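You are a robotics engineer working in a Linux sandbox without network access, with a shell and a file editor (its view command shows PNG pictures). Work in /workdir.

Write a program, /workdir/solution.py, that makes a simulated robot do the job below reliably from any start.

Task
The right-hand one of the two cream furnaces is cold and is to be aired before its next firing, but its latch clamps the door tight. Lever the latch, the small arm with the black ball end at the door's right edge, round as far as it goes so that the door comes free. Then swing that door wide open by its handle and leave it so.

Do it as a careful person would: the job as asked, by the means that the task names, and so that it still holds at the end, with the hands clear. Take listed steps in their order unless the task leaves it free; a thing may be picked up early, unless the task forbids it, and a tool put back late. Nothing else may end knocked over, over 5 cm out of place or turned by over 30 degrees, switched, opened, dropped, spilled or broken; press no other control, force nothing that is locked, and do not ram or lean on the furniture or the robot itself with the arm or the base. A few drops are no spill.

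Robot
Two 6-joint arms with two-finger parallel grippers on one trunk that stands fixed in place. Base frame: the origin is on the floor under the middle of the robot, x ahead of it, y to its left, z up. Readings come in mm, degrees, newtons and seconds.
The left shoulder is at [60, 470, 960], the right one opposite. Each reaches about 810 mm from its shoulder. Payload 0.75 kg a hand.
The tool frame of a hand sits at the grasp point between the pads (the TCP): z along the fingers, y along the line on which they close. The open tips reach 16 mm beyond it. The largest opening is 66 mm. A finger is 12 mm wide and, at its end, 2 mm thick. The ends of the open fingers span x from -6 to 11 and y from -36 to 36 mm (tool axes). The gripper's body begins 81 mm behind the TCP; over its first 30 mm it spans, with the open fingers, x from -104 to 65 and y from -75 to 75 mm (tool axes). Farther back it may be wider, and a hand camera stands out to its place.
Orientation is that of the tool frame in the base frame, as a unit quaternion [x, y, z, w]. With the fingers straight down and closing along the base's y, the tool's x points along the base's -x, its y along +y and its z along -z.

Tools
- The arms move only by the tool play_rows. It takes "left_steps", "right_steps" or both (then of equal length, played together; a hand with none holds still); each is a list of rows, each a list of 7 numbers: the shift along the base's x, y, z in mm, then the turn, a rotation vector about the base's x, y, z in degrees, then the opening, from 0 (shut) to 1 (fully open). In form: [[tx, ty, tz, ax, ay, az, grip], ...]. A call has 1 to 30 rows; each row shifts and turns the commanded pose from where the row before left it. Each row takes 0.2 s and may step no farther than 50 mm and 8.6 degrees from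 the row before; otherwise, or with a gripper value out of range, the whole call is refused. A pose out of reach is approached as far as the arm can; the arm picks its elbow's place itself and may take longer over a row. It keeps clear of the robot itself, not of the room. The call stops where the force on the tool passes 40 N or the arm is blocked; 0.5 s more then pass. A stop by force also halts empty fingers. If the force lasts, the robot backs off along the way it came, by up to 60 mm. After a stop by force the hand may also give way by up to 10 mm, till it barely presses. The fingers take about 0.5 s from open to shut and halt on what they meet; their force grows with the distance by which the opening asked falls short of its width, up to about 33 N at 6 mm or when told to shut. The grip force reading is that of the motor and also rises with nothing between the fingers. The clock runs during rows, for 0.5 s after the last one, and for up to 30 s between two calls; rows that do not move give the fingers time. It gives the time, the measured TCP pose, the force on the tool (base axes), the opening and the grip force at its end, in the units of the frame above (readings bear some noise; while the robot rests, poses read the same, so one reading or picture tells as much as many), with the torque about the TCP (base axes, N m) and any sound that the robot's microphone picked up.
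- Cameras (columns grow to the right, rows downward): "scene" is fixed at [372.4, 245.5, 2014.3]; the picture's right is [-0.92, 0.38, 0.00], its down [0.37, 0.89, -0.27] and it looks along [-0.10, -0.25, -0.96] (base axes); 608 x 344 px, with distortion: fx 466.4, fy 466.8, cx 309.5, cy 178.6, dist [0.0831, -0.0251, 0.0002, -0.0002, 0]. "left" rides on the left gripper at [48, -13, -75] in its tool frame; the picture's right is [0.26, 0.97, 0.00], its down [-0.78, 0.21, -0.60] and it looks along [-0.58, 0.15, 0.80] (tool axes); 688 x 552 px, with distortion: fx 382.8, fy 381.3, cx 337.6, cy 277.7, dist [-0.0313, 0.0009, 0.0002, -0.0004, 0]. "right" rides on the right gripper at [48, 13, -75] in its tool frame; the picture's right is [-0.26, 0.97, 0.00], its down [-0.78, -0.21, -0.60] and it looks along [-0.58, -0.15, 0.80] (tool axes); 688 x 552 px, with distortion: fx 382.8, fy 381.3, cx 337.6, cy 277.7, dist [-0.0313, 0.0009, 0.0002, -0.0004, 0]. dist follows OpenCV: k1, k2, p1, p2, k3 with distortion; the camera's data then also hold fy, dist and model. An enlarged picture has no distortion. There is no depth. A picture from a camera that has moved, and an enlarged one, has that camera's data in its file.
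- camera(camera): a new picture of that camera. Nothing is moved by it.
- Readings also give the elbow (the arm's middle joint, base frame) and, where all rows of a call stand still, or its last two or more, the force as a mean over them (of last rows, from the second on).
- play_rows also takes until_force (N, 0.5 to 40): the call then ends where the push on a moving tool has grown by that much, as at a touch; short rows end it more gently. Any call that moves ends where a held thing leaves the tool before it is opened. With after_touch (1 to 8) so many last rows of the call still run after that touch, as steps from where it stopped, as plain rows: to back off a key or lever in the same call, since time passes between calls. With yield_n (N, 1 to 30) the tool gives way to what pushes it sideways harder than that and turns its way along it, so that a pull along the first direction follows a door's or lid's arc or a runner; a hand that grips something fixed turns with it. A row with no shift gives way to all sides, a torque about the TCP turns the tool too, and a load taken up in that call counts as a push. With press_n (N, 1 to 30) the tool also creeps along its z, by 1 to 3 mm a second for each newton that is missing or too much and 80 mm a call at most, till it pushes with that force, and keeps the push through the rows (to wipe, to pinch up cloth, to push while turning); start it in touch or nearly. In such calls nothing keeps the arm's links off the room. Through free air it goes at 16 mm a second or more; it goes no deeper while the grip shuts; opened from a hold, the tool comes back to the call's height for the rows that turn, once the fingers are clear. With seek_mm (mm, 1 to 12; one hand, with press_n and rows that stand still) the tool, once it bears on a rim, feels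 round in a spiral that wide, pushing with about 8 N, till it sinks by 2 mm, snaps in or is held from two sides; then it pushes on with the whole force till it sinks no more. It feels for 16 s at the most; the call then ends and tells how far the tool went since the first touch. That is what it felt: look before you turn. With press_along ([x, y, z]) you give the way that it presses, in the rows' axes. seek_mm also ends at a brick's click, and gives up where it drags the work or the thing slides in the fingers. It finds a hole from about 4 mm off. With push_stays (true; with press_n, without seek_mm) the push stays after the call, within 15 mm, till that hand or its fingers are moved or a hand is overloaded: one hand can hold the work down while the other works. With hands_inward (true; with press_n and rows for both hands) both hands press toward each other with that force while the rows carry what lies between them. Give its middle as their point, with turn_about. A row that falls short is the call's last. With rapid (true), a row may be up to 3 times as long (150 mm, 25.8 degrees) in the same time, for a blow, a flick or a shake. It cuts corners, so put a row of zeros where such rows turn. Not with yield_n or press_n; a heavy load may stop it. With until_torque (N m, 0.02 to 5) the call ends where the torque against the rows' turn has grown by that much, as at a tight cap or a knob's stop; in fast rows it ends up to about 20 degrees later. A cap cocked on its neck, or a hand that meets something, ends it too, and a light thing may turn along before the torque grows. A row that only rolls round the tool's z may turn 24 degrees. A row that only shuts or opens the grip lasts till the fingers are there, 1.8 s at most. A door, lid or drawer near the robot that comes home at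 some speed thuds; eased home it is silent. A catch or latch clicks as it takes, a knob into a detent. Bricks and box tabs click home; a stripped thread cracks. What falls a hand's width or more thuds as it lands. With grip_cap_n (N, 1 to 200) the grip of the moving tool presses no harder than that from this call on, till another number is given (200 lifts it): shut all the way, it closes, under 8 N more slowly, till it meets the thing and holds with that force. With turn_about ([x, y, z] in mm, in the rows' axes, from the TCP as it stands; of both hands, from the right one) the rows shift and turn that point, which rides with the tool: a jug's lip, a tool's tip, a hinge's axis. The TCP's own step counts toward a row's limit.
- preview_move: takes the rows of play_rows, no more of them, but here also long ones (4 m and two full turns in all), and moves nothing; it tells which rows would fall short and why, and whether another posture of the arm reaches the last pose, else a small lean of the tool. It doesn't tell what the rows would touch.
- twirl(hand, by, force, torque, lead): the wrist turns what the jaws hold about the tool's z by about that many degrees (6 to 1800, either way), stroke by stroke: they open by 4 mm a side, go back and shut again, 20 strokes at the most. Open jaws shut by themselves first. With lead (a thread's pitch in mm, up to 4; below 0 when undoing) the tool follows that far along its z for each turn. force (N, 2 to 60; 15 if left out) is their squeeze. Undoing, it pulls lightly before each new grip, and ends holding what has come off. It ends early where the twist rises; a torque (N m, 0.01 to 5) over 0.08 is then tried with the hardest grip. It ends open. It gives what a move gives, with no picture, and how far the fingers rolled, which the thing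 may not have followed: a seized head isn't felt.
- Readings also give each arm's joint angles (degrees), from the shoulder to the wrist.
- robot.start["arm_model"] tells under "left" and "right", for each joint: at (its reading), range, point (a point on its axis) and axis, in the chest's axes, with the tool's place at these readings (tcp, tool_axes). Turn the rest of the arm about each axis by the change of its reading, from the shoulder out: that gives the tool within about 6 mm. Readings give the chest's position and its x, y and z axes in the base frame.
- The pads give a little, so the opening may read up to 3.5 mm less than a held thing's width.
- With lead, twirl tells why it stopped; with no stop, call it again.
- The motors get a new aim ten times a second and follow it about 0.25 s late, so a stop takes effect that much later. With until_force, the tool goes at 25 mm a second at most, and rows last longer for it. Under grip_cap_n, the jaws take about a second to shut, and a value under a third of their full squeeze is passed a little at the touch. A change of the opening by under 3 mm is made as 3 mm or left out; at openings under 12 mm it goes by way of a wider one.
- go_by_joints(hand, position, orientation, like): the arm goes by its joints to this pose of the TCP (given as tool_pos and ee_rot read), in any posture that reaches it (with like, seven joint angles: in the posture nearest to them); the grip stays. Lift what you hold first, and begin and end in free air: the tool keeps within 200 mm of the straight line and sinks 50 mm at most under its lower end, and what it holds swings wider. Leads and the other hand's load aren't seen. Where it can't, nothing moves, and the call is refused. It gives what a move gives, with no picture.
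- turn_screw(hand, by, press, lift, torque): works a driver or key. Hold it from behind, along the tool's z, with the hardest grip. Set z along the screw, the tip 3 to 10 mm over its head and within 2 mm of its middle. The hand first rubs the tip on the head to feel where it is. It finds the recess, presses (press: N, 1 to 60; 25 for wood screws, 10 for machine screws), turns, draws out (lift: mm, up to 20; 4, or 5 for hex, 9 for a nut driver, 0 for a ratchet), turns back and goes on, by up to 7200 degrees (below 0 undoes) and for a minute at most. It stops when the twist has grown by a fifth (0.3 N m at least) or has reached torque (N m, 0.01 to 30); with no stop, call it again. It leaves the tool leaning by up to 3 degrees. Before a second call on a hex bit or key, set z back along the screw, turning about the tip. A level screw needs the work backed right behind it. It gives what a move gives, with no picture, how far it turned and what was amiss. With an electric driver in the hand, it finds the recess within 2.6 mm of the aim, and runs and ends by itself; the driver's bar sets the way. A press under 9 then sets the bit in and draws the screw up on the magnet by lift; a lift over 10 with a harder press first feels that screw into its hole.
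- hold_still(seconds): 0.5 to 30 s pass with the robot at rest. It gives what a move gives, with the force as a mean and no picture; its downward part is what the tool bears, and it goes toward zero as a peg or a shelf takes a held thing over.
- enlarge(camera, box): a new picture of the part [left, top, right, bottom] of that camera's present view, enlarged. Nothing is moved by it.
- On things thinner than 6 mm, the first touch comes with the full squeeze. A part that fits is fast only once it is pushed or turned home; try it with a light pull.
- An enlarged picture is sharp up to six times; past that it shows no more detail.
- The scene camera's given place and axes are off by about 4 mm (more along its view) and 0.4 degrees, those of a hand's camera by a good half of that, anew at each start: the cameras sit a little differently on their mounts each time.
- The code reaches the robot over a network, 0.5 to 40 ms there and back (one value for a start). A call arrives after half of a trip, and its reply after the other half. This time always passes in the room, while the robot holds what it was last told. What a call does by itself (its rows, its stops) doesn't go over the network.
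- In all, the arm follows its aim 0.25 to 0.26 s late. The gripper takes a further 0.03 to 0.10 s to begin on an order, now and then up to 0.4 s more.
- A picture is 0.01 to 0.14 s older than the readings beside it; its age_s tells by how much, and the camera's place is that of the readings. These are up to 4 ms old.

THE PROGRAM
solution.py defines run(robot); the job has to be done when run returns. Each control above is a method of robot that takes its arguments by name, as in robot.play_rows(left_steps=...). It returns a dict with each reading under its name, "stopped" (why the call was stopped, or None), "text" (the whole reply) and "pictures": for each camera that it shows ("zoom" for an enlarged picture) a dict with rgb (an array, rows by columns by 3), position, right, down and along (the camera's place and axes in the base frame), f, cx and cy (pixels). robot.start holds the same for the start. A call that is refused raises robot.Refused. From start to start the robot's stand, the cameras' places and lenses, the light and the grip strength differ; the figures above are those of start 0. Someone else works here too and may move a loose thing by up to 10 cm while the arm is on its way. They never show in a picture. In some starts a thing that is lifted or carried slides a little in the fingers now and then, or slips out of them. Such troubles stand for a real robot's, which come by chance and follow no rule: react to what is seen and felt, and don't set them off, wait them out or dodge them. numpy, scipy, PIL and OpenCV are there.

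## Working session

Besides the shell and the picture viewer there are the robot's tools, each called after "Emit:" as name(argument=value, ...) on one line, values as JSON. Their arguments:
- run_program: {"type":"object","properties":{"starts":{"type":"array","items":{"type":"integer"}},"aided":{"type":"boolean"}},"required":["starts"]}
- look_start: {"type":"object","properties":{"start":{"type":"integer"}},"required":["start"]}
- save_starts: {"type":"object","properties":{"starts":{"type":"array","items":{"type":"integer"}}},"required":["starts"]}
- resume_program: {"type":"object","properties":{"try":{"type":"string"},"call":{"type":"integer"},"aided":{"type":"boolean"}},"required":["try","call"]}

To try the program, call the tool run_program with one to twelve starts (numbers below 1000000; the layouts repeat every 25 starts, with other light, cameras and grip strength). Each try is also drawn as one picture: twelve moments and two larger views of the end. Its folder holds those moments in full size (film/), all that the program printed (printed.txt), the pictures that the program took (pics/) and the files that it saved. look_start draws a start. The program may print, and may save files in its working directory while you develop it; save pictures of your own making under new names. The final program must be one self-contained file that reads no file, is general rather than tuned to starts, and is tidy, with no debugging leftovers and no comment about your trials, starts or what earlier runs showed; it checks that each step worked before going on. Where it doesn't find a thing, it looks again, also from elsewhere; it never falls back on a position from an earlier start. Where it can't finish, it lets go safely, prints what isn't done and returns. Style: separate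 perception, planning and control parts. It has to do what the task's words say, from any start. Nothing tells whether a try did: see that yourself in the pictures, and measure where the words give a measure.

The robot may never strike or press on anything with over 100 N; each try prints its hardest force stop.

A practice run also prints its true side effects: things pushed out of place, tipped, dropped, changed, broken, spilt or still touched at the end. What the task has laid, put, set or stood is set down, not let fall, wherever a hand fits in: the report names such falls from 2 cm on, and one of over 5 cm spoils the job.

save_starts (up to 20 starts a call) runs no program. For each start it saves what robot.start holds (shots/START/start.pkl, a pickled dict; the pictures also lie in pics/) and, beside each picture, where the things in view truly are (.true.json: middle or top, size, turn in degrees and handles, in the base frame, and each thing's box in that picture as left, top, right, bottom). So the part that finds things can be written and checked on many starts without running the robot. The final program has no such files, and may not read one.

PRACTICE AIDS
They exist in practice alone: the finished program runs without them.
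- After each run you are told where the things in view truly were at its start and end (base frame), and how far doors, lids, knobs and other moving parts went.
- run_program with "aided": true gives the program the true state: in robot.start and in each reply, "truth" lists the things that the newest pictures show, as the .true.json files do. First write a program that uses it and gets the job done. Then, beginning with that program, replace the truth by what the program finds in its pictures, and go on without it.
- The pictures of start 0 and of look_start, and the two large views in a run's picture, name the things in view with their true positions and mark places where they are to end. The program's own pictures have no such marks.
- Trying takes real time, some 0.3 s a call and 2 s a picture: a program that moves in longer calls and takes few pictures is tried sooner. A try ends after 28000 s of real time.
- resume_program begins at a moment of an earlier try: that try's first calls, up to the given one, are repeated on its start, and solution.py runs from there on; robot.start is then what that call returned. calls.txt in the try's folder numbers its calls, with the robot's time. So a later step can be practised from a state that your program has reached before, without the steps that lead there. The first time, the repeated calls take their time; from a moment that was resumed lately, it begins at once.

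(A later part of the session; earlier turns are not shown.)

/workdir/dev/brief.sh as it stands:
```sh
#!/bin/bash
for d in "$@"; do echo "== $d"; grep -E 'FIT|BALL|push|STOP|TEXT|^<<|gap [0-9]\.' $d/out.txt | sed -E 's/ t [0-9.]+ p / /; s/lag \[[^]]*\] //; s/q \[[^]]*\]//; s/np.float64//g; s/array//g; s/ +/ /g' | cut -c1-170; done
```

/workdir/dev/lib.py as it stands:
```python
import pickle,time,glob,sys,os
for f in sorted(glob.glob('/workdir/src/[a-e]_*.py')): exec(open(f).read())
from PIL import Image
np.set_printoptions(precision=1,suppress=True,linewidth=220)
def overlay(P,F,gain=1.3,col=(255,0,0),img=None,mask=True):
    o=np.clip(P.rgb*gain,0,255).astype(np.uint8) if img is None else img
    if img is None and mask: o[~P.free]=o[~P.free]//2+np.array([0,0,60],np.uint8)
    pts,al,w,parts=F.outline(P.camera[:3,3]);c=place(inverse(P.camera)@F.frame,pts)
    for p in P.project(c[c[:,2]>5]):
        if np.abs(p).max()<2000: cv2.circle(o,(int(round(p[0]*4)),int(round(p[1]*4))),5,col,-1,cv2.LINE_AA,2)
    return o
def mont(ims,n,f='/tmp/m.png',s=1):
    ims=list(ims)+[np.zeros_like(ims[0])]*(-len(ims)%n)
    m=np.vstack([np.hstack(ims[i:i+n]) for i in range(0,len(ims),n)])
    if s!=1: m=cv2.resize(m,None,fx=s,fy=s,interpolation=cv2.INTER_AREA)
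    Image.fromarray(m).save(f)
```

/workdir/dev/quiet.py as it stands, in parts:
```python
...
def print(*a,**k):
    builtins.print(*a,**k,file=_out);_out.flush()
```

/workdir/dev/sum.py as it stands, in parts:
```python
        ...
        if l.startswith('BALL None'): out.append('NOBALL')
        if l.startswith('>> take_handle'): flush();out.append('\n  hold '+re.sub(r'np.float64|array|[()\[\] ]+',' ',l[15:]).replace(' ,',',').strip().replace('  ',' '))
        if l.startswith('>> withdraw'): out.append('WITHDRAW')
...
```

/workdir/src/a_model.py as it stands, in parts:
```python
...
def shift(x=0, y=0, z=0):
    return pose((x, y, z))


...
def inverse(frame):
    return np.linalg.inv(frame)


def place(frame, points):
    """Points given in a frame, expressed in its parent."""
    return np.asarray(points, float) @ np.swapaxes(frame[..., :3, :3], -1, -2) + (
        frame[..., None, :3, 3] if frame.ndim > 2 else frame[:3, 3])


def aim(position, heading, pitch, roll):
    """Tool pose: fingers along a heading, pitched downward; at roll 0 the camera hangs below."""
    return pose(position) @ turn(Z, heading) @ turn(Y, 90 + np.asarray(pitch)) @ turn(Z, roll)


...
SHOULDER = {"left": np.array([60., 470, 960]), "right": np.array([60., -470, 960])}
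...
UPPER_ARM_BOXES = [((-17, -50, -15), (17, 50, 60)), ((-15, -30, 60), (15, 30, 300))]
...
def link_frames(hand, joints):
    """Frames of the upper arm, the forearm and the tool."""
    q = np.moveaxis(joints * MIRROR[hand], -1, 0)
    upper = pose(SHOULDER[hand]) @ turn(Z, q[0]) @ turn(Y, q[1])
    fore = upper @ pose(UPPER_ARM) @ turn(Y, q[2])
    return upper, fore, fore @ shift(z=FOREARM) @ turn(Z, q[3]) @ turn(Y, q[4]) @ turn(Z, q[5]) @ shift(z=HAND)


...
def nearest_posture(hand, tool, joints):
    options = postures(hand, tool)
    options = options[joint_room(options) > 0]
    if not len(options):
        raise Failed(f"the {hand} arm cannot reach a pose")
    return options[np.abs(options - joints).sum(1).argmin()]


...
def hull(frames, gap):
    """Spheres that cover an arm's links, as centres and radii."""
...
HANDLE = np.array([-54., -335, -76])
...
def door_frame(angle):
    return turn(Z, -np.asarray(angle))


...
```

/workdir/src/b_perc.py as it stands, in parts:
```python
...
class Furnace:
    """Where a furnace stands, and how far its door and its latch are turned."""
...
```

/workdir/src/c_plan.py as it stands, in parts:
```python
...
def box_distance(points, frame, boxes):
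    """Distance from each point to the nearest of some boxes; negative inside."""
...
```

Emit:
run_program(starts=[0,4,10,13,17,20,22,24], aided=true)

```text
start 0: the program ran to its end; ended at 204 s after 163 calls; force stops 0; side effects: none; picture: runs/029_start0/film.png
truly, at the start (base frame, mm): right furnace latch middle [552.0, -131.0, 1066.0], turned to -0.0 degrees (shut 0.0, open 120.0); right furnace door middle [596.0, 58.0, 1073.0], turned to 0.0 degrees (shut 0.0, open 110.0); left furnace latch middle [552.0, 403.0, 1066.0], turned to -0.0 degrees (shut 0.0, open 120.0); left furnace door middle [596.0, 592.0, 1073.0], turned to 0.0 degrees (shut 0.0, open 110.0); right furnace controller power switch middle [683.0, -85.0, 1367.0], turned to 24.0 degrees (shut 0.0, open 24.0)
truly, at the end (base frame, mm): right furnace latch middle [552.0, -164.0, 1085.0], turned to 120.0 degrees (shut 0.0, open 120.0); right furnace door middle [420.0, 309.0, 1073.0], turned to 110.0 degrees (shut 0.0, open 110.0)
truly, parts that move: right furnace latch turns from 0 (shut) to 120 (open) degrees: -0 at the start, -0 to 120 on the way, 120 at the end; right furnace door turns from 0 (shut) to 110 (open) degrees: 0 at the start, 0 to 110 on the way, 110 at the end; left furnace latch turns from 0 (shut) to 120 (open) degrees: -0 at the start, -0 to -0 on the way, -0 at the end; left furnace door turns from 0 (shut) to 110 (open) degrees: 0 at the start, 0 to 0 on the way, 0 at the end; right furnace controller power switch turns from 0 (shut) to 24 (open) degrees: 24 at the start, 24 to 24 on the way, 24 at the end; left furnace controller power switch turns from 0 (shut) to 24 (open) degrees: 24 at the start, 24 to 24 on the way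, 24 at the end; left furnace controller heat dial turns from 0 (shut) to 120 (open) degrees: 0 at the start, 0 to 0 on the way, 0 at the end; right furnace controller start key slides from 0 (shut) to 3 (open) mm: -0 at the start, -0 to -0 on the way, -0 at the end
Done: the latch is at 121 degrees and the door stands open at 109.

start 4: the program ran to its end; ended at 204 s after 168 calls; force stops 1, the hardest at 40 N; side effects: none; picture: runs/029_start4/film.png
truly, at the start (base frame, mm): right furnace latch middle [502.0, -131.0, 1066.0], turned to -0.0 degrees (shut 0.0, open 120.0); right furnace door middle [546.0, 58.0, 1073.0], turned to 0.0 degrees (shut 0.0, open 110.0); left furnace latch middle [502.0, 403.0, 1066.0], turned to -0.0 degrees (shut 0.0, open 120.0); left furnace door middle [546.0, 592.0, 1073.0], turned to 0.0 degrees (shut 0.0, open 110.0)
truly, at the end (base frame, mm): right furnace latch middle [502.0, -164.0, 1085.0], turned to 120.0 degrees (shut 0.0, open 120.0); right furnace door middle [370.0, 309.0, 1073.0], turned to 110.0 degrees (shut 0.0, open 110.0); left furnace latch middle [502.0, 403.0, 1066.0], turned to -0.0 degrees (shut 0.0, open 120.0)
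truly, parts that move: right furnace latch turns from 0 (shut) to 120 (open) degrees: -0 at the start, -0 to 120 on the way, 120 at the end; right furnace door turns from 0 (shut) to 110 (open) degrees: 0 at the start, 0 to 110 on the way, 110 at the end; left furnace latch turns from 0 (shut) to 120 (open) degrees: -0 at the start, -0 to -0 on the way, -0 at the end; left furnace door turns from 0 (shut) to 110 (open) degrees: 0 at the start, 0 to 0 on the way, 0 at the end; left furnace controller heat dial turns from 0 (shut) to 120 (open) degrees: 0 at the start, 0 to 0 on the way, 0 at the end; left furnace controller power switch turns from 0 (shut) to 24 (open) degrees: 24 at the start, 24 to 24 on the way, 24 at the end; right furnace controller power switch turns from 0 (shut) to 24 (open) degrees: 24 at the start, 24 to 24 on the way, 24 at the end; left furnace controller stop key slides from 0 (shut) to 3 (open) mm: -0 at the start, -0 to -0 on the way, -0 at the end
Done: the latch is at 121 degrees and the door stands open at 108.

start 10: the program ran to its end; ended at 205 s after 173 calls; force stops 0; side effects: none; picture: runs/029_start10/film.png
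truly, at the start (base frame, mm): right furnace latch middle [502.0, -131.0, 1066.0], turned to -0.0 degrees (shut 0.0, open 120.0); right furnace door middle [546.0, 58.0, 1073.0], turned to 0.0 degrees (shut 0.0, open 110.0); left furnace latch middle [502.0, 403.0, 1066.0], turned to -0.0 degrees (shut 0.0, open 120.0); left furnace door middle [546.0, 592.0, 1073.0], turned to 0.0 degrees (shut 0.0, open 110.0); right furnace controller power switch middle [633.0, -85.0, 1367.0], turned to 24.0 degrees (shut 0.0, open 24.0); right furnace controller heat dial middle [624.0, 15.0, 1366.0], turned to 0.0 degrees (shut 0.0, open 120.0)
truly, at the end (base frame, mm): right furnace latch middle [502.0, -164.0, 1085.0], turned to 120.0 degrees (shut 0.0, open 120.0); right furnace door middle [370.0, 309.0, 1073.0], turned to 110.0 degrees (shut 0.0, open 110.0)
truly, parts that move: right furnace latch turns from 0 (shut) to 120 (open) degrees: -0 at the start, -0 to 120 on the way, 120 at the end; right furnace door turns from 0 (shut) to 110 (open) degrees: 0 at the start, 0 to 110 on the way, 110 at the end; left furnace latch turns from 0 (shut) to 120 (open) degrees: -0 at the start, -0 to -0 on the way, -0 at the end; left furnace door turns from 0 (shut) to 110 (open) degrees: 0 at the start, 0 to 0 on the way, 0 at the end; right furnace controller power switch turns from 0 (shut) to 24 (open) degrees: 24 at the start, 24 to 24 on the way, 24 at the end; right furnace controller heat dial turns from 0 (shut) to 120 (open) degrees: 0 at the start, 0 to 0 on the way, 0 at the end; left furnace controller power switch turns from 0 (shut) to 24 (open) degrees: 24 at the start, 24 to 24 on the way, 24 at the end; left furnace controller heat dial turns from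 0 (shut) to 120 (open) degrees: 0 at the start, 0 to 0 on the way, 0 at the end
Done: the latch is at 120 degrees and the door stands open at 107.

start 13: the program ran to its end; ended at 206 s after 167 calls; force stops 0; side effects: none; picture: runs/029_start13/film.png
truly, at the start (base frame, mm): right furnace latch middle [552.0, -181.0, 1066.0], turned to -0.0 degrees (shut 0.0, open 120.0); right furnace door middle [596.0, 8.0, 1073.0], turned to 0.0 degrees (shut 0.0, open 110.0); left furnace latch middle [552.0, 353.0, 1066.0], turned to -0.0 degrees (shut 0.0, open 120.0); left furnace door middle [596.0, 542.0, 1073.0], turned to 0.0 degrees (shut 0.0, open 110.0); right furnace controller power switch middle [683.0, -135.0, 1367.0], turned to 24.0 degrees (shut 0.0, open 24.0); right furnace controller heat dial middle [674.0, -35.0, 1366.0], turned to 0.0 degrees (shut 0.0, open 120.0)
truly, at the end (base frame, mm): right furnace latch middle [552.0, -214.0, 1085.0], turned to 120.0 degrees (shut 0.0, open 120.0); right furnace door middle [420.0, 259.0, 1073.0], turned to 110.0 degrees (shut 0.0, open 110.0)
truly, parts that move: right furnace latch turns from 0 (shut) to 120 (open) degrees: -0 at the start, -0 to 120 on the way, 120 at the end; right furnace door turns from 0 (shut) to 110 (open) degrees: 0 at the start, 0 to 110 on the way, 110 at the end; left furnace latch turns from 0 (shut) to 120 (open) degrees: -0 at the start, -0 to -0 on the way, -0 at the end; left furnace door turns from 0 (shut) to 110 (open) degrees: 0 at the start, 0 to 0 on the way, 0 at the end; right furnace controller power switch turns from 0 (shut) to 24 (open) degrees: 24 at the start, 24 to 24 on the way, 24 at the end; right furnace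 controller heat dial turns from 0 (shut) to 120 (open) degrees: 0 at the start, 0 to 0 on the way, 0 at the end; left furnace controller stop key slides from 0 (shut) to 3 (open) mm: -0 at the start, -0 to -0 on the way, -0 at the end; left furnace controller heat dial turns from 0 (shut) to 120 (open) degrees: 0 at the start, 0 to 0 on the way, 0 at the end
Done: the latch is at 120 degrees and the door stands open at 109.

start 17: the program ran to its end; ended at 234 s after 198 calls; force stops 0; side effects: none; picture: runs/029_start17/film.png
truly, at the start (base frame, mm): right furnace latch middle [352.0, -81.0, 1066.0], turned to -0.0 degrees (shut 0.0, open 120.0); right furnace door middle [396.0, 108.0, 1073.0], turned to 0.0 degrees (shut 0.0, open 110.0); left furnace latch middle [352.0, 453.0, 1066.0], turned to -0.0 degrees (shut 0.0, open 120.0); left furnace door middle [396.0, 642.0, 1073.0], turned to 0.0 degrees (shut 0.0, open 110.0); right furnace controller start key middle [481.0, 208.0, 1342.0], slid to -0.0 (shut 0.0, open 3.0); right furnace controller stop key middle [481.0, 175.0, 1342.0], slid to -0.0 (shut 0.0, open 3.0)
truly, at the end (base frame, mm): right furnace latch middle [352.0, -114.0, 1085.0], turned to 120.0 degrees (shut 0.0, open 120.0); right furnace door middle [209.0, 309.0, 1073.0], turned to 94.2 degrees (shut 0.0, open 110.0)
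truly, parts that move: right furnace latch turns from 0 (shut) to 120 (open) degrees: -0 at the start, -0 to 120 on the way, 120 at the end; right furnace door turns from 0 (shut) to 110 (open) degrees: 0 at the start, 0 to 94.2 on the way, 94.2 at the end; left furnace latch turns from 0 (shut) to 120 (open) degrees: -0 at the start, -0 to -0 on the way, -0 at the end; left furnace door turns from 0 (shut) to 110 (open) degrees: 0 at the start, 0 to 0 on the way, 0 at the end; right furnace controller start key slides from 0 (shut) to 3 (open) mm: -0 at the start, -0 to -0 on the way, -0 at the end; right furnace controller stop key slides from 0 (shut) to 3 (open) mm: -0 at the start, -0 to -0 on the way, -0 at the end; right furnace controller heat dial turns from 0 (shut) to 120 (open) degrees: 0 at the start, 0 to 0 on the way, 0 at the end; right furnace controller power switch turns from 0 (shut) to 24 (open) degrees: 24 at the start, 24 to 24 on the way, 24 at the end
Setback: the fingers miss the handle.
Done: the latch is at 120 degrees and the door stands open at 96.

start 20: the program ran to its end; ended at 214 s after 179 calls; force stops 0; side effects: none; picture: runs/029_start20/film.png
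truly, at the start (base frame, mm): right furnace latch middle [352.0, -81.0, 1066.0], turned to -0.0 degrees (shut 0.0, open 120.0); right furnace door middle [396.0, 108.0, 1073.0], turned to 0.0 degrees (shut 0.0, open 110.0); left furnace latch middle [352.0, 453.0, 1066.0], turned to -0.0 degrees (shut 0.0, open 120.0); left furnace door middle [396.0, 642.0, 1073.0], turned to -0.0 degrees (shut 0.0, open 110.0); left furnace controller power switch middle [483.0, 499.0, 1367.0], turned to 24.0 degrees (shut 0.0, open 24.0); left furnace controller heat dial middle [474.0, 599.0, 1366.0], turned to 0.0 degrees (shut 0.0, open 120.0); left furnace controller stop key middle [481.0, 709.0, 1342.0], slid to -0.0 (shut 0.0, open 3.0); right furnace controller start key middle [481.0, 208.0, 1342.0], slid to -0.0 (shut 0.0, open 3.0); left furnace controller start key middle [481.0, 742.0, 1342.0], slid to -0.0 (shut 0.0, open 3.0); right furnace controller stop key middle [481.0, 175.0, 1342.0], slid to -0.0 (shut 0.0, open 3.0); left furnace controller middle [644.0, 634.0, 1360.0], turned -90.0 degrees
truly, at the end (base frame, mm): right furnace latch middle [352.0, -114.0, 1085.0], turned to 120.0 degrees (shut 0.0, open 120.0); right furnace door middle [210.0, 321.0, 1073.0], turned to 97.9 degrees (shut 0.0, open 110.0); left furnace latch middle [352.0, 453.0, 1066.0], turned to -0.0 degrees (shut 0.0, open 120.0); left furnace door middle [396.0, 642.0, 1073.0], turned to -0.0 degrees (shut 0.0, open 110.0); left furnace controller power switch middle [483.0, 499.0, 1367.0], turned to 24.0 degrees (shut 0.0, open 24.0); left furnace controller heat dial middle [474.0, 599.0, 1366.0], turned to 0.0 degrees (shut 0.0, open 120.0); left furnace controller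 stop key middle [481.0, 709.0, 1342.0], slid to -0.0 (shut 0.0, open 3.0); right furnace controller start key middle [481.0, 208.0, 1342.0], slid to -0.0 (shut 0.0, open 3.0)
truly, parts that move: right furnace latch turns from 0 (shut) to 120 (open) degrees: -0 at the start, -0 to 120 on the way, 120 at the end; right furnace door turns from 0 (shut) to 110 (open) degrees: 0 at the start, 0 to 97.9 on the way, 97.9 at the end; left furnace latch turns from 0 (shut) to 120 (open) degrees: -0 at the start, -0 to -0 on the way, -0 at the end; left furnace door turns from 0 (shut) to 110 (open) degrees: -0 at the start, -0 to -0 on the way, -0 at the end; left furnace controller power switch turns from 0 (shut) to 24 (open) degrees: 24 at the start, 24 to 24 on the way, 24 at the end; left furnace controller heat dial turns from 0 (shut) to 120 (open) degrees: 0 at the start, 0 to 0 on the way, 0 at the end; left furnace controller stop key slides from 0 (shut) to 3 (open) mm: -0 at the start, -0 to -0 on the way, -0 at the end; right furnace controller start key slides from 0 (shut) to 3 (open) mm: -0 at the start, -0 to -0 on the way, -0 at the end
Done: the latch is at 120 degrees and the door stands open at 97.

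start 22: the program ran to its end; ended at 227 s after 184 calls; force stops 1, the hardest at 40 N; side effects: none; picture: runs/029_start22/film.png
truly, at the start (base frame, mm): right furnace latch middle [352.0, -81.0, 1066.0], turned to -0.0 degrees (shut 0.0, open 120.0); right furnace door middle [396.0, 108.0, 1073.0], turned to 0.0 degrees (shut 0.0, open 110.0); right furnace controller stop key middle [481.0, 175.0, 1342.0], slid to -0.0 (shut 0.0, open 3.0); right furnace controller start key middle [481.0, 208.0, 1342.0], slid to -0.0 (shut 0.0, open 3.0); right furnace controller heat dial middle [474.0, 65.0, 1366.0], turned to 0.0 degrees (shut 0.0, open 120.0); left furnace latch middle [352.0, 453.0, 1066.0], turned to -0.0 degrees (shut 0.0, open 120.0); right furnace controller middle [644.0, 100.0, 1360.0], turned -90.0 degrees
truly, at the end (base frame, mm): right furnace latch middle [352.0, -114.0, 1085.0], turned to 120.0 degrees (shut 0.0, open 120.0); right furnace door middle [210.0, 321.0, 1073.0], turned to 97.9 degrees (shut 0.0, open 110.0); left furnace latch middle [352.0, 453.0, 1066.0], turned to -0.0 degrees (shut 0.0, open 120.0); left furnace door middle [396.0, 642.0, 1073.0], turned to 0.0 degrees (shut 0.0, open 110.0); left furnace controller power switch middle [483.0, 499.0, 1367.0], turned to 24.0 degrees (shut 0.0, open 24.0); left furnace controller heat dial middle [474.0, 599.0, 1366.0], turned to 0.0 degrees (shut 0.0, open 120.0)
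truly, parts that move: right furnace latch turns from 0 (shut) to 120 (open) degrees: -0 at the start, -0 to 120 on the way, 120 at the end; right furnace door turns from 0 (shut) to 110 (open) degrees: 0 at the start, 0 to 98.4 on the way, 97.9 at the end; right furnace controller stop key slides from 0 (shut) to 3 (open) mm: -0 at the start, -0 to -0 on the way, -0 at the end; right furnace controller start key slides from 0 (shut) to 3 (open) mm: -0 at the start, -0 to -0 on the way, -0 at the end; right furnace controller heat dial turns from 0 (shut) to 120 (open) degrees: 0 at the start, 0 to 0 on the way, 0 at the end; left furnace latch turns from 0 (shut) to 120 (open) degrees: -0 at the start, -0 to -0 on the way, -0 at the end; left furnace controller power switch turns from 0 (shut) to 24 (open) degrees: 24 at the start, 24 to 24 on the way, 24 at the end; left furnace door turns from 0 (shut) to 110 (open) degrees: 0 at the start, 0 to 0 on the way, 0 at the end
Done: the latch is at 120 degrees and the door stands open at 96.

start 24: the program ran to its end; ended at 219 s after 183 calls; force stops 0; side effects: none; picture: runs/029_start24/film.png
truly, at the start (base frame, mm): right furnace latch middle [352.0, -81.0, 1066.0], turned to -0.0 degrees (shut 0.0, open 120.0); right furnace door middle [396.0, 108.0, 1073.0], turned to 0.0 degrees (shut 0.0, open 110.0); right furnace controller stop key middle [481.0, 175.0, 1342.0], slid to -0.0 (shut 0.0, open 3.0); right furnace controller start key middle [481.0, 208.0, 1342.0], slid to -0.0 (shut 0.0, open 3.0); right furnace controller heat dial middle [474.0, 65.0, 1366.0], turned to 0.0 degrees (shut 0.0, open 120.0); right furnace controller power switch middle [483.0, -35.0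, 1367.0], turned to 24.0 degrees (shut 0.0, open 24.0); left furnace latch middle [352.0, 453.0, 1066.0], turned to -0.0 degrees (shut 0.0, open 120.0); right furnace controller middle [644.0, 100.0, 1360.0], turned -90.0 degrees
truly, at the end (base frame, mm): right furnace latch middle [352.0, -114.0, 1085.0], turned to 120.0 degrees (shut 0.0, open 120.0); right furnace door middle [210.0, 318.0, 1073.0], turned to 97.0 degrees (shut 0.0, open 110.0); left furnace latch middle [352.0, 453.0, 1066.0], turned to -0.0 degrees (shut 0.0, open 120.0); left furnace door middle [396.0, 642.0, 1073.0], turned to 0.0 degrees (shut 0.0, open 110.0); right furnace controller start key middle [481.0, 208.0, 1342.0], slid to -0.0 (shut 0.0, open 3.0)
truly, parts that move: right furnace latch turns from 0 (shut) to 120 (open) degrees: -0 at the start, -0 to 120 on the way, 120 at the end; right furnace door turns from 0 (shut) to 110 (open) degrees: 0 at the start, 0 to 97 on the way, 97 at the end; right furnace controller stop key slides from 0 (shut) to 3 (open) mm: -0 at the start, -0 to -0 on the way, -0 at the end; right furnace controller start key slides from 0 (shut) to 3 (open) mm: -0 at the start, -0 to -0 on the way, -0 at the end; right furnace controller heat dial turns from 0 (shut) to 120 (open) degrees: 0 at the start, 0 to 0 on the way, 0 at the end; right furnace controller power switch turns from 0 (shut) to 24 (open) degrees: 24 at the start, 24 to 24 on the way, 24 at the end; left furnace latch turns from 0 (shut) to 120 (open) degrees: -0 at the start, -0 to -0 on the way, -0 at the end; left furnace door turns from 0 (shut) to 110 (open) degrees: 0 at the start, 0 to 0 on the way, 0 at the end
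Done: the latch is at 120 degrees and the door stands open at 96.
```

```bash
cd /workdir && python3 dev/sum.py runs/029_* | sed -E 's/^(029_start[0-9]+) #1.* gap3/\1 gap3/' | grep -v 'hold right' ; tac runs/029_start17/out.txt | awk '{print} /take_handle left/{exit}' | tac | sed -E 's/np.float64//g; s/array//g; s/ +/ /g; s/L 120.0//' | cut -c1-170 | head -42
```

```text
029_start0 gap33.3 [19 pushes max 16 -> L120.0 D0.0] #8 m.90 e2 l121.1(g120.9) 
  hold left  27.5, 110.,  10.0,  0.0,  0., 36. #11 m.79 e4 d27.7(g27.5) gap4.5 [28 pushes max 4 -> L120.0 D110.0] #13 m.83 e2 d109.0(g108.7)
029_start10 gap30.8 [20 pushes max 19 -> L120.0 D0.0] #8 m.87 e1 l120.2(g123.6) 
  hold left  27.5, 110.,  40.0,  0.0,  3., 9. #11 m.77 e2 d27.1(g27.5) gap8.0 [32 pushes max 8 -> L120.0 D110.0] #13 m.93 e12 d107.4(g109.2)
029_start13 gap31.8 [20 pushes max 19 -> L120.0 D0.0] #8 m.91 e5 l120.1(g122.0) 
  hold left  27.4, 110.,  10.0,  0.0,  0., 21. #11 m.77 e5 d26.9(g27.4) gap4.8 [30 pushes max 4 -> L120.0 D110.0] #13 m.84 e3 d109.3(g108.8)
029_start17 gap30.2 [21 pushes max 20 -> L120.0 D0.0] #6 m.91 e3 l119.6(g125.9) 
  hold left  27.4, 83.1,  40.0,  0.0,  3., 36. #9 m.80 e3 d27.3(g27.4) gap7.9 [17 pushes max 3 -> L120.0 D83.7] 
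  hold left  82.9, 98.4,  55.0,  180.0,  -24., -24. #11 m.91 e5 d83.4(g82.9) gap7.9 SHORT [4 pushes max 3 -> L120.0 D94.2] 
  hold left  93.5, 98.4,  55.0,  180.0,  -30., -30. #13 m.90 e6 d93.3(g93.5) SHORT WITHDRAW NOBALL #15 m.86 e13 d96.0(g93.5)
029_start20 gap33.3 [19 pushes max 18 -> L120.0 D0.0] #6 m.90 e2 
  hold left  27.5, 85.1,  40.0,  0.0,  3., 42. #9 m.80 e10 d26.4(g27.5) door 26.9>26.1@140.8 gap7.8 [19 pushes max 6 -> L120.0 D84.5] 
  hold left  84.5, 99.2,  55.0,  180.0,  -27., -36. #11 m.82 e9 d84.1(g84.5) gap8.5 SHORT [5 pushes max 3 -> L120.0 D97.9] #13 m.89 e11 d96.7(g98.1)
029_start22 gap33.6 STOP40 [20 pushes max 24 -> L120.0 D0.0] #6 m.90 e2 l119.9(g111.8) 
  hold left  27.4, 80.2,  40.0,  0.0,  3., 24. #9 m.82 e6 d26.6(g27.4) gap7.3 [16 pushes max 3 -> L120.0 D81.0] 
  hold left  80.2, 98.1,  55.0,  180.0,  -24., -30. #11 m.86 e2 d80.4(g80.2) gap7.7 [6 pushes max 3 -> L120.0 D98.4] #13 m.85 e10 d96.0(g97.8)
029_start24 gap30.2 [20 pushes max 17 -> L120.0 D0.0] #6 m.90 e3 l120.3(g123.6) 
  hold left  27.4, 81.1,  40.0,  0.0,  3., 27. #9 m.79 e3 d27.6(g27.4) gap7.8 [16 pushes max 3 -> L120.0 D81.2] 
  hold left  80.9, 98.4,  55.0,  180.0,  -24., -36. #11 m.90 e8 d80.9(g80.9) door 81.2>80.9@187.4 door 80.9>80.5@188.9 gap7.8 SHORT [6 pushes max 3 -> L120.0 D97.0] #13 m.88 e4 d95.8(g96.6)
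029_start4 gap33.6 STOP40 [20 pushes max 22 -> L120.0 D0.0] #9 m.91 e2 l121.2(g114.1) 
  hold left  27.3, 110.,  40.0,  0.0,  3., 12. #12 m.84 e8 d26.0(g27.3) gap7.8 [31 pushes max 7 -> L120.0 D110.0] #14 m.92 e15 d107.6(g109.7)
>> take_handle left (([93.5, 98.4]), (55.0), (180.0), ([-30., -30.]))
 l t 203.2 p [ 97.9 398.2 1060.6] lag [ 1.9 -0.2 2.5] F [-8.9, 0.6, -6.7] gap 19.8 q [ -2. -47. 134. 18. 120. 1.]  D 94.2 
 l t 204.9 p [ 97.5 398.2 1060.9] lag [ 2.1 -0.3 2.2] F [-6.6, -2.8, -4.4] gap 65.5 q [ -2. -47. 134. 18. 120. 1.]  D 94.2 
FIT 13 match 0.90 door 93.3 latch 119.6 guess 93.5 119.6 dhandle [-3.1 -2.5 -4.2] drot [ 0.7 -0.1 -0.6] at [ 396.1 286.2 1058.4]
 l t 207.0 p [ 97.8 398.4 1060.9] lag [ 1.9 -0.5 2.2] F [-6.5, -2.5, -4.4] gap 31.7 q [ -2. -47. 134. 18. 120. 1.]  D 94.2 
 l t 208.3 p [ 94.7 403.9 1062.4] lag [-1.8 -0.3 0.8] F [8.2, -0.4, 4.4] gap 31.7 q [-14. -50. 135. 18. 123. 46.]  D 94.2 
 l t 209.8 p [ 79.6 387.5 1037.5] lag [ -7.8 -10.1 -13.1] F [4.2, 3.9, 5.9] gap 31.7 q [ -7. -55. 141. 21. 118. 54.]  D 94.2 
 TEXT STOP ["left hand out of reach, approached as far as the arm can: row 5 (row 5: the arm would meet the robot's body; short by 9.0 mm and 0.0 degrees)"]
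>> withdraw
>> release 45.7 45.0
HELD 14
BALL None moved None
 l push0.0 t 210.6 p [ 78.8 386.7 1038. ] lag [0.7 0.4 0.5] F [5.5, 3.9, 3.5] gap 31.7 q [ -6. -55. 141. 22. 118. 55.]  D 94.2 
 l t 212.2 p [ 79.4 386.7 1038.2] lag [0.3 0.5 0.4] F [6.5, -2.7, 2.6] gap 45.4 q [ -7. -55. 141. 22. 118. 54.]  D 94.2 
 l t 213.3 p [ 85.1 396.7 1054.9] lag [3.1 3.2 2.8] F [-6.9, -4.9, -8.4] gap 45.4 q [-11. -53. 137. 20. 122. 51.]  D 94.2 
 l t 214.4 p [ 94.8 409.3 1073.4] lag [3.5 3.2 2.9] F [-5.9, -5.9, -8.0] gap 45.4 q [-17. -50. 132. 18. 126. 45.]  D 94.2 
>> rest right
 r t 215.1 p [ 127.5 -567.1 1131.1] lag [-0.7 1.6 1. ] F [5.4, -2.5, 6.5] gap 65.5 q [-55. -44. 111. -0. 108. 1.]  D 94.2 
>> rest left
 l t 216.4 p [ 172.8 470. 1128.9] lag [ 3.9 -0. 3.2] F [-8.2, 2.1, -8.2] gap 45.4 q [ 1. -45. 112. -7. 112. -2.]  D 94.2 
 l t 217.9 p [ 173.5 469.8 1129.9] lag [3.1 0.2 2.1] F [-6.9, -2.4, -7.8] gap 65.5 q [ 1. -45. 112. -7. 112. -2.]  D 94.2 
>> door_is_wide_open
>> look_around right (1, 2)
 r t 219.7 p [ 200.4 -566.4 1151.3] lag [ 3.2 -1.2 3.8] F [-7.4, 1.4, -9.7] gap 65.5 q [-27. -42. 108. -6. 96. 8.]  D 94.2 
 r t 221.0 p [ 280.5 -509. 1186.7] lag [2.5 0.7 4.8] F [-6.5, -2.3, -8.8] gap 65.5 q [ 1. -39. 103. -13. 85. 15.]  D 94.2 
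 r t 222.2 p [ 319.7 -394.9 1232.3] lag [1.5 2.2 6.4] F [-4.9, -5.1, -10.3] gap 65.5 q [ 30. -37. 99. -19. 73. 22.]  D 94.2 
 r t 223.5 p [ 283.1 -257. 1287. ] lag [-0.9 2. 7.1] F [-2.8, -5.8, -10.0] gap 65.5 q [ 58. -34. 95. -26. 61. 29.]  D 94.2 
 r t 224.7 p [ 273.8 -109.2 1199. ] lag [-1. 2.5 0.9] F [-0.1, 1.0, 7.0] gap 65.5 q [ 78. -14. 97. -51. 57. 19.]  D 94.2 
 r t 225.9 p [ 151.7 30.2 1090.6] lag [-1.8 1. 2.3] F [0.1, 0.0, 4.5] gap 65.5 q [ 98. 8. 99. -77. 53. 9.]  D 94.2 
FIT 15 match 0.86 door 96.0 latch 119.6 guess 93.5 119.6 dhandle [-4.4 12.6 -0.8] drot [-0.7 0.8 0.6] at [ 393.8 294.4 1058.6]
>> rest right
 r t 227.9 p [ 311.9 -130.8 1180.3] lag [ 0.6 -9.1 11.3] F [4.3, 12.8, 5.4] gap 65.5 q [ 75. -10. 100. -61. 62. 5.]  D 94.2 
 r t 229.1 p [ 339.4 -331.1 1244.4] lag [-3. -7. 5.5] F [4.0, 7.1, 6.0] gap 65.5 q [ 52. -31. 100. -45. 70. -0.]  D 94.2 
 r t 230.3 p [ 333.2 -461.1 1199.4] lag [-5. -3.9 4.2] F [7.5, 4.9, 8.1] gap 65.5 q [ 26. -33. 102. -34. 80. 0.]  D 94.2 
 r t 231.5 p [ 267.1 -550.8 1167.1] lag [-4. -1. 2.8] F [6.2, 0.8, 5.2] gap 65.5 q [ -1. -37. 105. -23. 89. 0.]  D 94.2 
 r t 232.8 p [ 188.3 -581.8 1143.9] lag [-3.3 1.2 1.8] F [7.4, -2.1, 6.6] gap 65.5 q [-28. -41. 108. -12. 98. 1.]  D 94.2 
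 r t 234.0 p [ 129.1 -568.2 1131.1] lag [-2.3 2.7 1.1] F [4.4, -5.0, 7.4] gap 65.5 q [-55. -44. 111. -0. 108. 1.]  D 94.2 
<< door_is_wide_open [ 399.8 291.3 1062.9] [ 0. 0. -0.5] 95.95685629741341 119.60647331434332 {'left': ([-1.5, -0.4, 0.3, 6.9, -1.3, 1.9]), 'right': ([-0.2, -0.2, 1. , 0.
```

```bash
cd /workdir && cat > dev/selfc.py <<'EOF'
exec(open('/workdir/dev/lib.py').read())
res=pickle.load(open('runs/026_start2/scan.pkl','rb'));F=Furnace(shift(396,295,1066))
def grip(d,s,p,up): return shift(z=up)@F.frame@door_frame(d)@aim(HANDLE,s,p,180)@shift(z=-3)
def selfd(q):
    fr=link_frames('left',q);c,r=hull(fr,6);return box_distance(c,fr[0],UPPER_ARM_BOXES)-r
last=None
for p,up,s,d,why in res:
    if (p,up)!=last: print('\n',p,'%3d'%up,end=': ');last=(p,up)
    q=nearest_posture('left',grip(min(d,102)-0.5,s,p,up),np.array([0,-60,150,30,105,54.])) if d>88 else None
    D=selfd(q);print('%5.1f b%3.0f@%d f%3.0f'%(d,D[20:30].min(),D[20:30].argmin(),D[30:].min()),end=' | ')
EOF
python3 dev/selfc.py; echo; for s in 17 20 24; do grep -B2 -m1 'TEXT' runs/029_start$s/out.txt | sed -E 's/ +/ /g' | cut -c1-200;  grep '<< pull_door' runs/029_start$s/out.txt | head -1 | sed -E 's/.*\{//; s/array//g; s/ +/ /g'; done
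```

```text
 45 -10:  89.5 b 21@3 f 22 |  88.5 b 29@3 f 31 |  88.5 b 34@8 f 34 |  89.0 b 37@8 f 37 |  97.5 b 46@8 f 12 | 
 45   0:  91.0 b 33@3 f 22 |  92.5 b 38@8 f 23 |  94.5 b 42@8 f 20 |  96.5 b 48@8 f 16 |  98.5 b 56@8 f 13 | 
 45  10:  92.5 b 46@3 f 26 |  94.0 b 48@8 f 23 |  96.0 b 52@8 f 20 |  98.0 b 58@8 f 17 |  99.0 b 64@8 f 16 | 
 45  20:  94.5 b 56@8 f 23 |  96.0 b 58@8 f 23 |  98.0 b 63@8 f 19 |  99.0 b 68@8 f 19 | 100.0 b 74@8 f 17 | 
 45  30:  97.5 b 68@8 f 18 |  98.5 b 71@8 f 19 |  99.5 b 75@8 f 19 | 100.5 b 79@8 f 18 | 101.0 b 83@8 f 19 | 
 50 -10:  92.0 b 36@8 f 20 |  93.5 b 36@8 f 21 |  95.5 b 40@8 f 15 |  97.5 b 45@8 f 12 |  98.5 b 51@8 f 10 | 
 50   0:  93.5 b 45@8 f 24 |  95.0 b 46@8 f 19 |  96.5 b 49@8 f 17 |  98.5 b 55@8 f 13 |  99.5 b 60@8 f 12 | 
 50  10:  95.0 b 54@8 f 22 |  96.0 b 55@8 f 22 |  98.0 b 59@8 f 17 |  99.5 b 65@8 f 15 | 100.5 b 70@8 f 12 | 
 50  20:  98.5 b 65@8 f 14 |  98.5 b 67@8 f 18 |  99.5 b 70@8 f 18 | 100.5 b 75@8 f 16 | 101.0 b 79@8 f 16 | 
 50  30:  99.0 b 75@8 f 19 | 100.0 b 78@8 f 18 | 100.5 b 81@8 f 19 | 101.0 b 84@8 f 20 | 102.0 b 89@8 f 21 | 
 55 -10:  94.0 b 42@8 f 23 |  96.0 b 43@8 f 15 |  97.5 b 46@8 f 12 |  99.0 b 51@8 f  8 |  99.5 b 55@8 f  8 | 
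 55   0:  95.5 b 51@8 f 21 |  98.5 b 54@8 f 12 |  98.5 b 56@8 f 14 | 100.0 b 61@8 f 11 | 100.5 b 65@8 f 10 | 
 55  10:  98.5 b 61@8 f 14 |  98.5 b 63@8 f 17 | 100.0 b 67@8 f 14 | 100.5 b 70@8 f 13 | 101.0 b 74@8 f 13 | 
 55  20:  98.5 b 70@8 f 20 | 101.0 b 75@8 f 13 | 100.5 b 76@8 f 17 | 101.5 b 80@8 f 16 | 102.0 b 83@8 f 18 | 
 55  30: 100.5 b 82@8 f 18 | 101.0 b 83@8 f 19 | 102.0 b 87@8 f 20 | 103.0 b 89@8 f 23 | 103.0 b 91@8 f 25 | 
 60 -10:  98.5 b 48@8 f  9 |  98.5 b 49@8 f 11 |  99.5 b 52@8 f  7 | 100.5 b 56@8 f  6 | 101.0 b 60@8 f  4 | 
 60   0:  98.5 b 57@8 f 14 | 101.0 b 61@8 f  7 | 100.5 b 62@8 f 10 | 101.0 b 65@8 f  8 | 101.5 b 69@8 f  7 | 
 60  10: 101.0 b 68@8 f  9 | 101.0 b 69@8 f 11 | 101.5 b 72@8 f 10 | 102.0 b 75@8 f 11 | 102.0 b 77@8 f 13 | 
 60  20: 101.0 b 77@8 f 15 | 102.0 b 80@8 f 14 | 102.0 b 81@8 f 17 | 103.0 b 83@8 f 19 | 103.0 b 85@8 f 21 | 
 60  30: 101.5 b 87@8 f 21 | 103.0 b 88@8 f 22 | 103.0 b 90@8 f 24 | 103.0 b 92@8 f 27 | 103.0 b 94@8 f 29 | 
 l push0.0 t 195.8 p [ 65.6 358.1 1003.5] lag [1.4 1.1 1.3] F [-8.2, -2.3, 0.0] gap 7.9 q [ 14. -63. 149. 27. 103. 79.] L 120.0 D 91.7 
 l push0.0 t 196.9 p [ 68.4 371.5 1003.9] lag [1. 9.4 2.5] F [-7.0, -4.7, -3.3] gap 7.9 q [ 2. -61. 149. 24. 109. 67.] L 120.0 D 94.1 
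 TEXT STOP ["left hand out of reach, approached as far as the arm can: row 3 (row 3: the arm would meet the robot's body; short by 7.0 mm and 2.0 degrees)"]
'left': ([-1.5, -0.4, 0.3, 6.9, -1.3, 1.9]), 'right': ([-0.2, -0.2, 1. , 0.3, 1.9, -1.5])}
 l push0.0 t 190.3 p [ 63.8 382. 1005.6] lag [-0.5 2.6 1.8] F [-1.8, -5.9, 0.3] gap 8.3 q [-10. -63. 149. 29. 113. 59.] L 120.0 D 95.7 
 l push0.0 t 191.4 p [ 67. 394.8 1005.1] lag [2. 6.2 2.3] F [-3.3, -7.3, 0.1] gap 8.5 q [-10. -58. 148. 24. 113. 50.] L 120.0 D 97.9 
 TEXT STOP ["left hand out of reach, approached as far as the arm can: row 3 (row 3: the arm would meet the robot's body; short by 5.0 mm and 3.0 degrees)"]
'left': ([-1.5, 0. , 0.5, 0.1, 1.8, -2.1]), 'right': ([ 1.2, 0.1, 0.2, -0.1, -1. , 1. ])}
 l push0.0 t 194.0 p [ 62.1 384.4 1005.2] lag [0.7 3.3 1.2] F [-3.0, -4.8, 0.5] gap 7.8 q [ -4. -59. 148. 26. 112. 55.] L 120.0 D 96.4 
 l push0.0 t 195.0 p [ 62.9 387.2 1005.1] lag [ 3.2 10.3 1.2] F [-3.4, -5.5, 0.6] gap 7.8 q [ -5. -58. 148. 25. 112. 53.] L 120.0 D 97.0 
 TEXT STOP ["left hand out of reach, approached as far as the arm can: row 2 (row 2: the arm would meet the robot's body; short by 6.0 mm and 4.0 degrees)"]
'left': ([-1.7, -0.7, 0.4, 2.4, 1.9, -0.6]), 'right': ([ 0.2, -0.4, 0.4, 2.2, -1.7, 0.7])}
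```

```bash
cd /workdir && cat > dev/selfc2.py <<'EOF'
exec(open('/workdir/dev/lib.py').read())
from scipy.optimize import minimize
res=pickle.load(open('runs/026_start2/scan.pkl','rb'));F=Furnace(shift(396,295,1066))
def grip(d,s,p,up): return shift(z=up)@F.frame@door_frame(d)@aim(HANDLE,s,p,180)@shift(z=-3)
data=[(p,up,s,d) for p,up,s,d,w in res if 90<d<103]
Q=np.array([nearest_posture('left',grip(d-0.5,s,p,up),np.array([0,-60,150,30,105,54.])) for p,up,s,d in data])
real=np.array([[2,-61,149,24,109,67],[-10,-58,148,24,113,50],[-5,-58,148,25,112,53],[-3,-60,153,31,107,54.]])
for gap in (6,20,32,48,66):
    def parts(Q):
        fr=link_frames('left',Q);c,r=hull(fr,gap);D=box_distance(c,fr[0],UPPER_ARM_BOXES)-r;return D[:,30:].min(1),D[:,30:].argmin(1)
    f,i=parts(Q);print('gap',gap,'mean %.1f std %.1f'%(f.mean(),f.std()),np.bincount(i),'real',parts(real)[0])
def seg(Q,v):
    fr=link_frames('left',Q);pts=place(fr[2],np.outer(np.linspace(v[0],-200,60),Z))
    loc=place(inverse(fr[0]),pts);z=np.clip(loc[...,2],v[1],300)
    return np.sqrt((loc[...,0]-v[2])**2+loc[...,1]**2+(loc[...,2]-z)**2).min(1)
def sph(Q,v):
    fr=link_frames('left',Q);pts=place(fr[2],np.outer(np.linspace(v[0],-200,60),Z))
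    loc=pts-SHOULDER['left']-np.array([v[2],0,v[1]]);return np.linalg.norm(loc,axis=-1).min(1)
for fn in (seg,sph):
    o=minimize(lambda v:fn(Q,v).std(),[0,0,0],method='Nelder-Mead',options=dict(initial_simplex=np.vstack([np.zeros(3),20*np.eye(3)])));d=fn(Q,o.x);print(fn.__name__,o.x,'mean %.1f std %.1f'%(d.mean(),d.std()),fn(real,o.x))
    for t in (16,0,-20,-40):
        d=fn(Q,[t,0,0]);print('   ',t,'mean %.1f std %.1f'%(d.mean(),d.std()),fn(real,[t,0,0]))
EOF
python3 dev/selfc2.py
```

```text
gap 6 mean 15.7 std 4.8 [ 0  4  0  0  0 20  0 27  0 37] real [18.9 17.7 21.5 22.6]
gap 20 mean 10.7 std 5.1 [ 0  3  0  0  0 18  0 25  0 42] real [14.8 12.6 16.3 17.3]
gap 32 mean 6.6 std 5.4 [ 0  3  0  0  0 16  0 23  0 46] real [11.2  8.4 12.  12.7]
gap 48 mean 2.0 std 5.8 [ 0  2  0  0  0 13  0 23  0 50] real [6.5 3.6 6.5 6.7]
gap 66 mean -2.4 std 6.3 [ 0  2  0  0  0 12  0 22  0 52] real [ 1.2 -0.2  1.2 -0.1]
seg [-118.    46.8  157.2] mean 24.0 std 0.9 [25.5 24.4 25.7 26.1]
    16 mean 79.9 std 9.4 [83.5 82.4 86.3 97. ]
    0 mean 81.3 std 8.5 [83.5 82.5 86.4 97. ]
    -20 mean 85.6 std 6.5 [85.8 85.8 89.2 97. ]
    -40 mean 93.4 std 5.3 [92.4 93.3 96.2 97.7]
sph [   1.7   44.6 -273. ] mean 296.0 std 0.9 [288.1 294.2 292.4 298. ]
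    16 mean 84.2 std 11.0 [84.  85.3 88.5 98. ]
    0 mean 85.7 std 10.1 [84.  85.5 88.7 98. ]
    -20 mean 90.3 std 8.7 [86.8 89.3 92.1 98. ]
    -40 mean 98.2 std 7.8 [93.8 97.2 99.4 98.8]
```

```bash
cd /workdir && cat >> dev/selfc2.py <<'EOF'
print()
def pp(Q,v):
    fr=link_frames('left',Q);p=place(inverse(fr[0])@fr[2],[[v[1],0,v[0]]])[:,0]
    return np.linalg.norm(p-np.array([v[2],0,v[3]]),axis=-1)
rng=np.random.default_rng(0);out=[]
for k in range(40):
    o=least_squares(lambda v:np.concatenate([pp(Q,v)-v[4],v[:4]*0.003]),[*rng.normal(size=4)*(60,20,40,60)+(-60,0,0,40),100]);out.append((o.cost,o.x))
seen=[]
for c,v in sorted(out,key=lambda e:e[0]):
    if all(np.abs(v-s).max()>5 for s in seen): seen.append(v);print('%.1f'%c,v,'std %.2f'%pp(Q,v).std(),pp(real,v)-v[4])
print(Q.std(0),Q.mean(0))
fr=link_frames('left',Q);rel=inverse(fr[0])@fr[2]
for t in (16,0,-40,-80,-120): p=place(rel,[[0,0,t]])[:,0];print(t,p.mean(0),p.std(0),place(inverse(link_frames('left',real)[0])@link_frames('left',real)[2],[[0,0,t]])[:,0].round().tolist())
EOF
python3 dev/selfc2.py | tail -16
```

```text
    -20 mean 85.6 std 6.5 [85.8 85.8 89.2 97. ]
    -40 mean 93.4 std 5.3 [92.4 93.3 96.2 97.7]
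sph [   1.7   44.6 -273. ] mean 296.0 std 0.9 [288.1 294.2 292.4 298. ]
    16 mean 84.2 std 11.0 [84.  85.3 88.5 98. ]
    0 mean 85.7 std 10.1 [84.  85.5 88.7 98. ]
    -20 mean 90.3 std 8.7 [86.8 89.3 92.1 98. ]
    -40 mean 98.2 std 7.8 [93.8 97.2 99.4 98.8]

0.6 [-199.7   -0.1   63.6  293.6  292.5] std 0.01 [-0. -0. -0.  0.]
42.5 [-108.9  131.7  216.1   43.5  160.5] std 0.98 [-0.1 -0.3 -0.3  0.9]
[6.9 5.5 3.3 4.8 4.1 8. ] [ -8.7 -52.1 148.1  23.7 113.4  41.3]
16 [ 19.8 -79.2  22.6] [ 9.5 15.3 14.5] [[18.0, -83.0, 7.0], [20.0, -81.0, 21.0], [22.0, -85.0, 18.0], [10.0, -106.0, 9.0]]
0 [ 34.4 -73.3  24.3] [ 9.9 14.1 13.6] [[33.0, -77.0, 10.0], [35.0, -75.0, 23.0], [37.0, -78.0, 20.0], [23.0, -98.0, 10.0]]
-40 [ 71.2 -58.6  28.6] [10.8 11.3 11.6] [[69.0, -61.0, 16.0], [72.0, -60.0, 27.0], [73.0, -63.0, 25.0], [58.0, -79.0, 15.0]]
-80 [107.9 -43.9  32.9] [11.7  8.5  9.8] [[105.0, -46.0, 23.0], [108.0, -45.0, 32.0], [109.0, -47.0, 30.0], [92.0, -59.0, 19.0]]
-120 [144.6 -29.3  37.2] [12.7  5.6  8.7] [[142.0, -31.0, 30.0], [145.0, -30.0, 36.0], [146.0, -31.0, 35.0], [127.0, -39.0, 24.0]]
```

```bash
cd /workdir && cat > dev/selfc3.py <<'EOF'
exec(open('/workdir/dev/lib.py').read())
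from scipy.optimize import minimize
res=pickle.load(open('runs/026_start2/scan.pkl','rb'));F=Furnace(shift(396,295,1066))
def grip(d,s,p,up): return shift(z=up)@F.frame@door_frame(d)@aim(HANDLE,s,p,180)@shift(z=-3)
data=[(p,up,s,d) for p,up,s,d,w in res if 90<d<103]
q0=np.array([0,-60,150,30,105,54.])
Q=np.array([nearest_posture('left',grip(d-0.25,s,p,up),q0) for p,up,s,d in data]);Q2=np.array([nearest_posture('left',grip(d-1.25,s,p,up),q0) for p,up,s,d in data])
real=np.array([[2,-61,149,24,109,67],[-10,-58,148,24,113,50],[-5,-58,148,25,112,53],[-3,-60,153,31,107,54.]])
def rate(name,fn):
    a,b=fn(Q),fn(Q2);k=np.median(a);e=(a-k)/np.maximum(b-a,.3);print(name,'level %.1f slope %.1f err std %.2f max %.1f %.1f'%(k,(b-a).mean(),e.std(),e.min(),e.max()),'real',fn(real)-k)
for gap in (6,66):
    def f(Q):
        fr=link_frames('left',Q);c,r=hull(fr,gap);return (box_distance(c,fr[0],UPPER_ARM_BOXES)-r)[:,30:].min(1)
    rate('fingers %d'%gap,f)
def seg(Q,t,z0,x=0):
    fr=link_frames('left',Q);pts=place(fr[2],np.outer(np.linspace(t,-200,60),Z))
    loc=place(inverse(fr[0]),pts);z=np.clip(loc[...,2],z0,300)
    return np.sqrt((loc[...,0]-x)**2+loc[...,1]**2+(loc[...,2]-z)**2).min(1)
for t in (0,-20,-40,-60,-80,-100):
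    for z0 in (0,40,80): rate('capsule %d %d'%(t,z0),lambda Q:seg(Q,t,z0))
def up(Q,t,h):
    fr=link_frames('left',Q);pts=place(fr[2],np.outer(np.linspace(t,-200,60),Z))-SHOULDER['left'];z=np.clip(pts[...,2],-200,h)
    return np.sqrt(pts[...,0]**2+pts[...,1]**2+(pts[...,2]-z)**2).min(1)
for t in (0,-20,-40,-60):
    for h in (-40,-20,0,20): rate('post %d %d'%(t,h),lambda Q:up(Q,t,h))
EOF
python3 dev/selfc3.py
```

```text
fingers 6 level 15.7 slope 3.6 err std 1.57 max -4.1 5.2 real [3.3 2.1 5.8 6.9]
fingers 66 level -3.8 slope 2.1 err std 15.43 max -31.3 51.7 real [5.  3.5 5.  3.6]
capsule 0 0 level 78.6 slope 4.6 err std 1.70 max -2.9 4.5 real [ 4.9  3.9  7.8 18.4]
capsule 0 40 level 80.1 slope 4.7 err std 1.40 max -1.8 4.0 real [ 8.6  4.1  8.5 20.4]
capsule 0 80 level 97.4 slope 4.3 err std 1.75 max -3.2 2.9 real [11.1  2.9  7.6 19.9]
capsule -20 0 level 84.9 slope 3.8 err std 1.54 max -3.8 3.4 real [ 0.9  0.9  4.3 12.1]
capsule -20 40 level 85.5 slope 3.9 err std 1.11 max -2.6 3.1 real [ 4.4  1.5  5.4 15. ]
capsule -20 80 level 100.4 slope 3.8 err std 1.45 max -3.6 2.4 real [ 8.5  1.5  5.7 17. ]
capsule -40 0 level 93.6 slope 2.8 err std 2.32 max -4.6 6.7 real [-1.2 -0.3  2.6  4.1]
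capsule -40 40 level 94.1 slope 3.0 err std 1.85 max -3.6 6.4 real [1.3 0.  3.2 6.8]
capsule -40 80 level 106.9 slope 3.0 err std 1.41 max -4.7 2.5 real [ 5.3  0.2  3.8 10.5]
capsule -60 0 level 103.0 slope 1.9 err std 6.41 max -5.1 26.0 real [-0.6  1.1  3.4 -1.1]
capsule -60 40 level 103.3 slope 2.0 err std 5.93 max -3.9 25.5 real [1.1 1.3 3.8 1.1]
capsule -60 80 level 114.7 slope 2.2 err std 3.32 max -5.7 13.3 real [4.2 1.  3.9 5.1]
capsule -80 0 level 115.9 slope 1.1 err std 18.83 max -8.3 62.7 real [-0.9  1.4  3.2 -6.2]
capsule -80 40 level 116.1 slope 1.2 err std 18.07 max -6.3 61.8 real [ 0.1  1.4  3.3 -4.6]
capsule -80 80 level 125.8 slope 1.4 err std 10.92 max -9.8 43.8 real [ 2.5  0.9  3.2 -0.5]
capsule -100 0 level 131.2 slope 0.4 err std 24.61 max -31.1 69.6 real [ -1.9   0.9   2.3 -11.1]
capsule -100 40 level 131.3 slope 0.5 err std 23.40 max -21.0 69.5 real [-1.2  1.   2.4 -9.7]
capsule -100 80 level 139.4 slope 0.7 err std 17.01 max -13.2 52.9 real [ 0.6  0.5  2.2 -5.8]
post 0 -40 level 110.8 slope 3.5 err std 3.09 max -6.7 5.5 real [-4.4 -0.2  2.3  7.4]
post 0 -20 level 96.3 slope 3.9 err std 2.70 max -5.4 6.0 real [-2.5  0.5  3.3 11.5]
post 0 0 level 84.2 slope 4.2 err std 2.41 max -4.1 6.0 real [-0.2  1.3  4.5 13.8]
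post 0 20 level 74.3 slope 4.3 err std 2.14 max -3.1 5.6 real [ 2.4  2.8  6.1 14.3]
post -20 -40 level 119.7 slope 2.6 err std 3.92 max -8.0 7.2 real [-4.8 -0.3  1.8  1. ]
post -20 -20 level 104.8 slope 3.0 err std 3.14 max -6.9 4.6 real [-5.  -1.3  1.1  3.4]
post -20 0 level 89.7 slope 3.4 err std 2.52 max -5.2 4.6 real [-2.9 -0.3  2.4  8.3]
post -20 20 level 76.7 slope 3.7 err std 2.07 max -3.5 5.0 real [ 0.1  1.   4.1 11.9]
post -40 -40 level 129.7 slope 1.9 err std 6.53 max -9.2 18.7 real [-3.7  1.   2.6 -3.3]
post -40 -20 level 112.7 slope 2.1 err std 5.25 max -7.6 15.2 real [-3.5  0.6  2.6 -1.1]
post -40 0 level 97.1 slope 2.5 err std 3.99 max -6.2 11.6 real [-3.2  0.1  2.3  1.7]
post -40 20 level 84.2 slope 2.8 err std 2.78 max -5.3 7.2 real [-3.8 -1.5  1.   4.4]
post -60 -40 level 143.0 slope 1.2 err std 14.92 max -12.5 59.2 real [-4.   0.7  2.1 -8.2]
post -60 -20 level 125.3 slope 1.3 err std 12.59 max -10.5 51.5 real [-4.   0.4  1.9 -6.8]
post -60 0 level 108.3 slope 1.6 err std 10.26 max -8.6 43.6 real [-4.  -0.1  1.7 -5. ]
post -60 20 level 92.7 slope 1.8 err std 7.88 max -7.4 35.1 real [-4.2 -0.9  1.1 -2.6]
```

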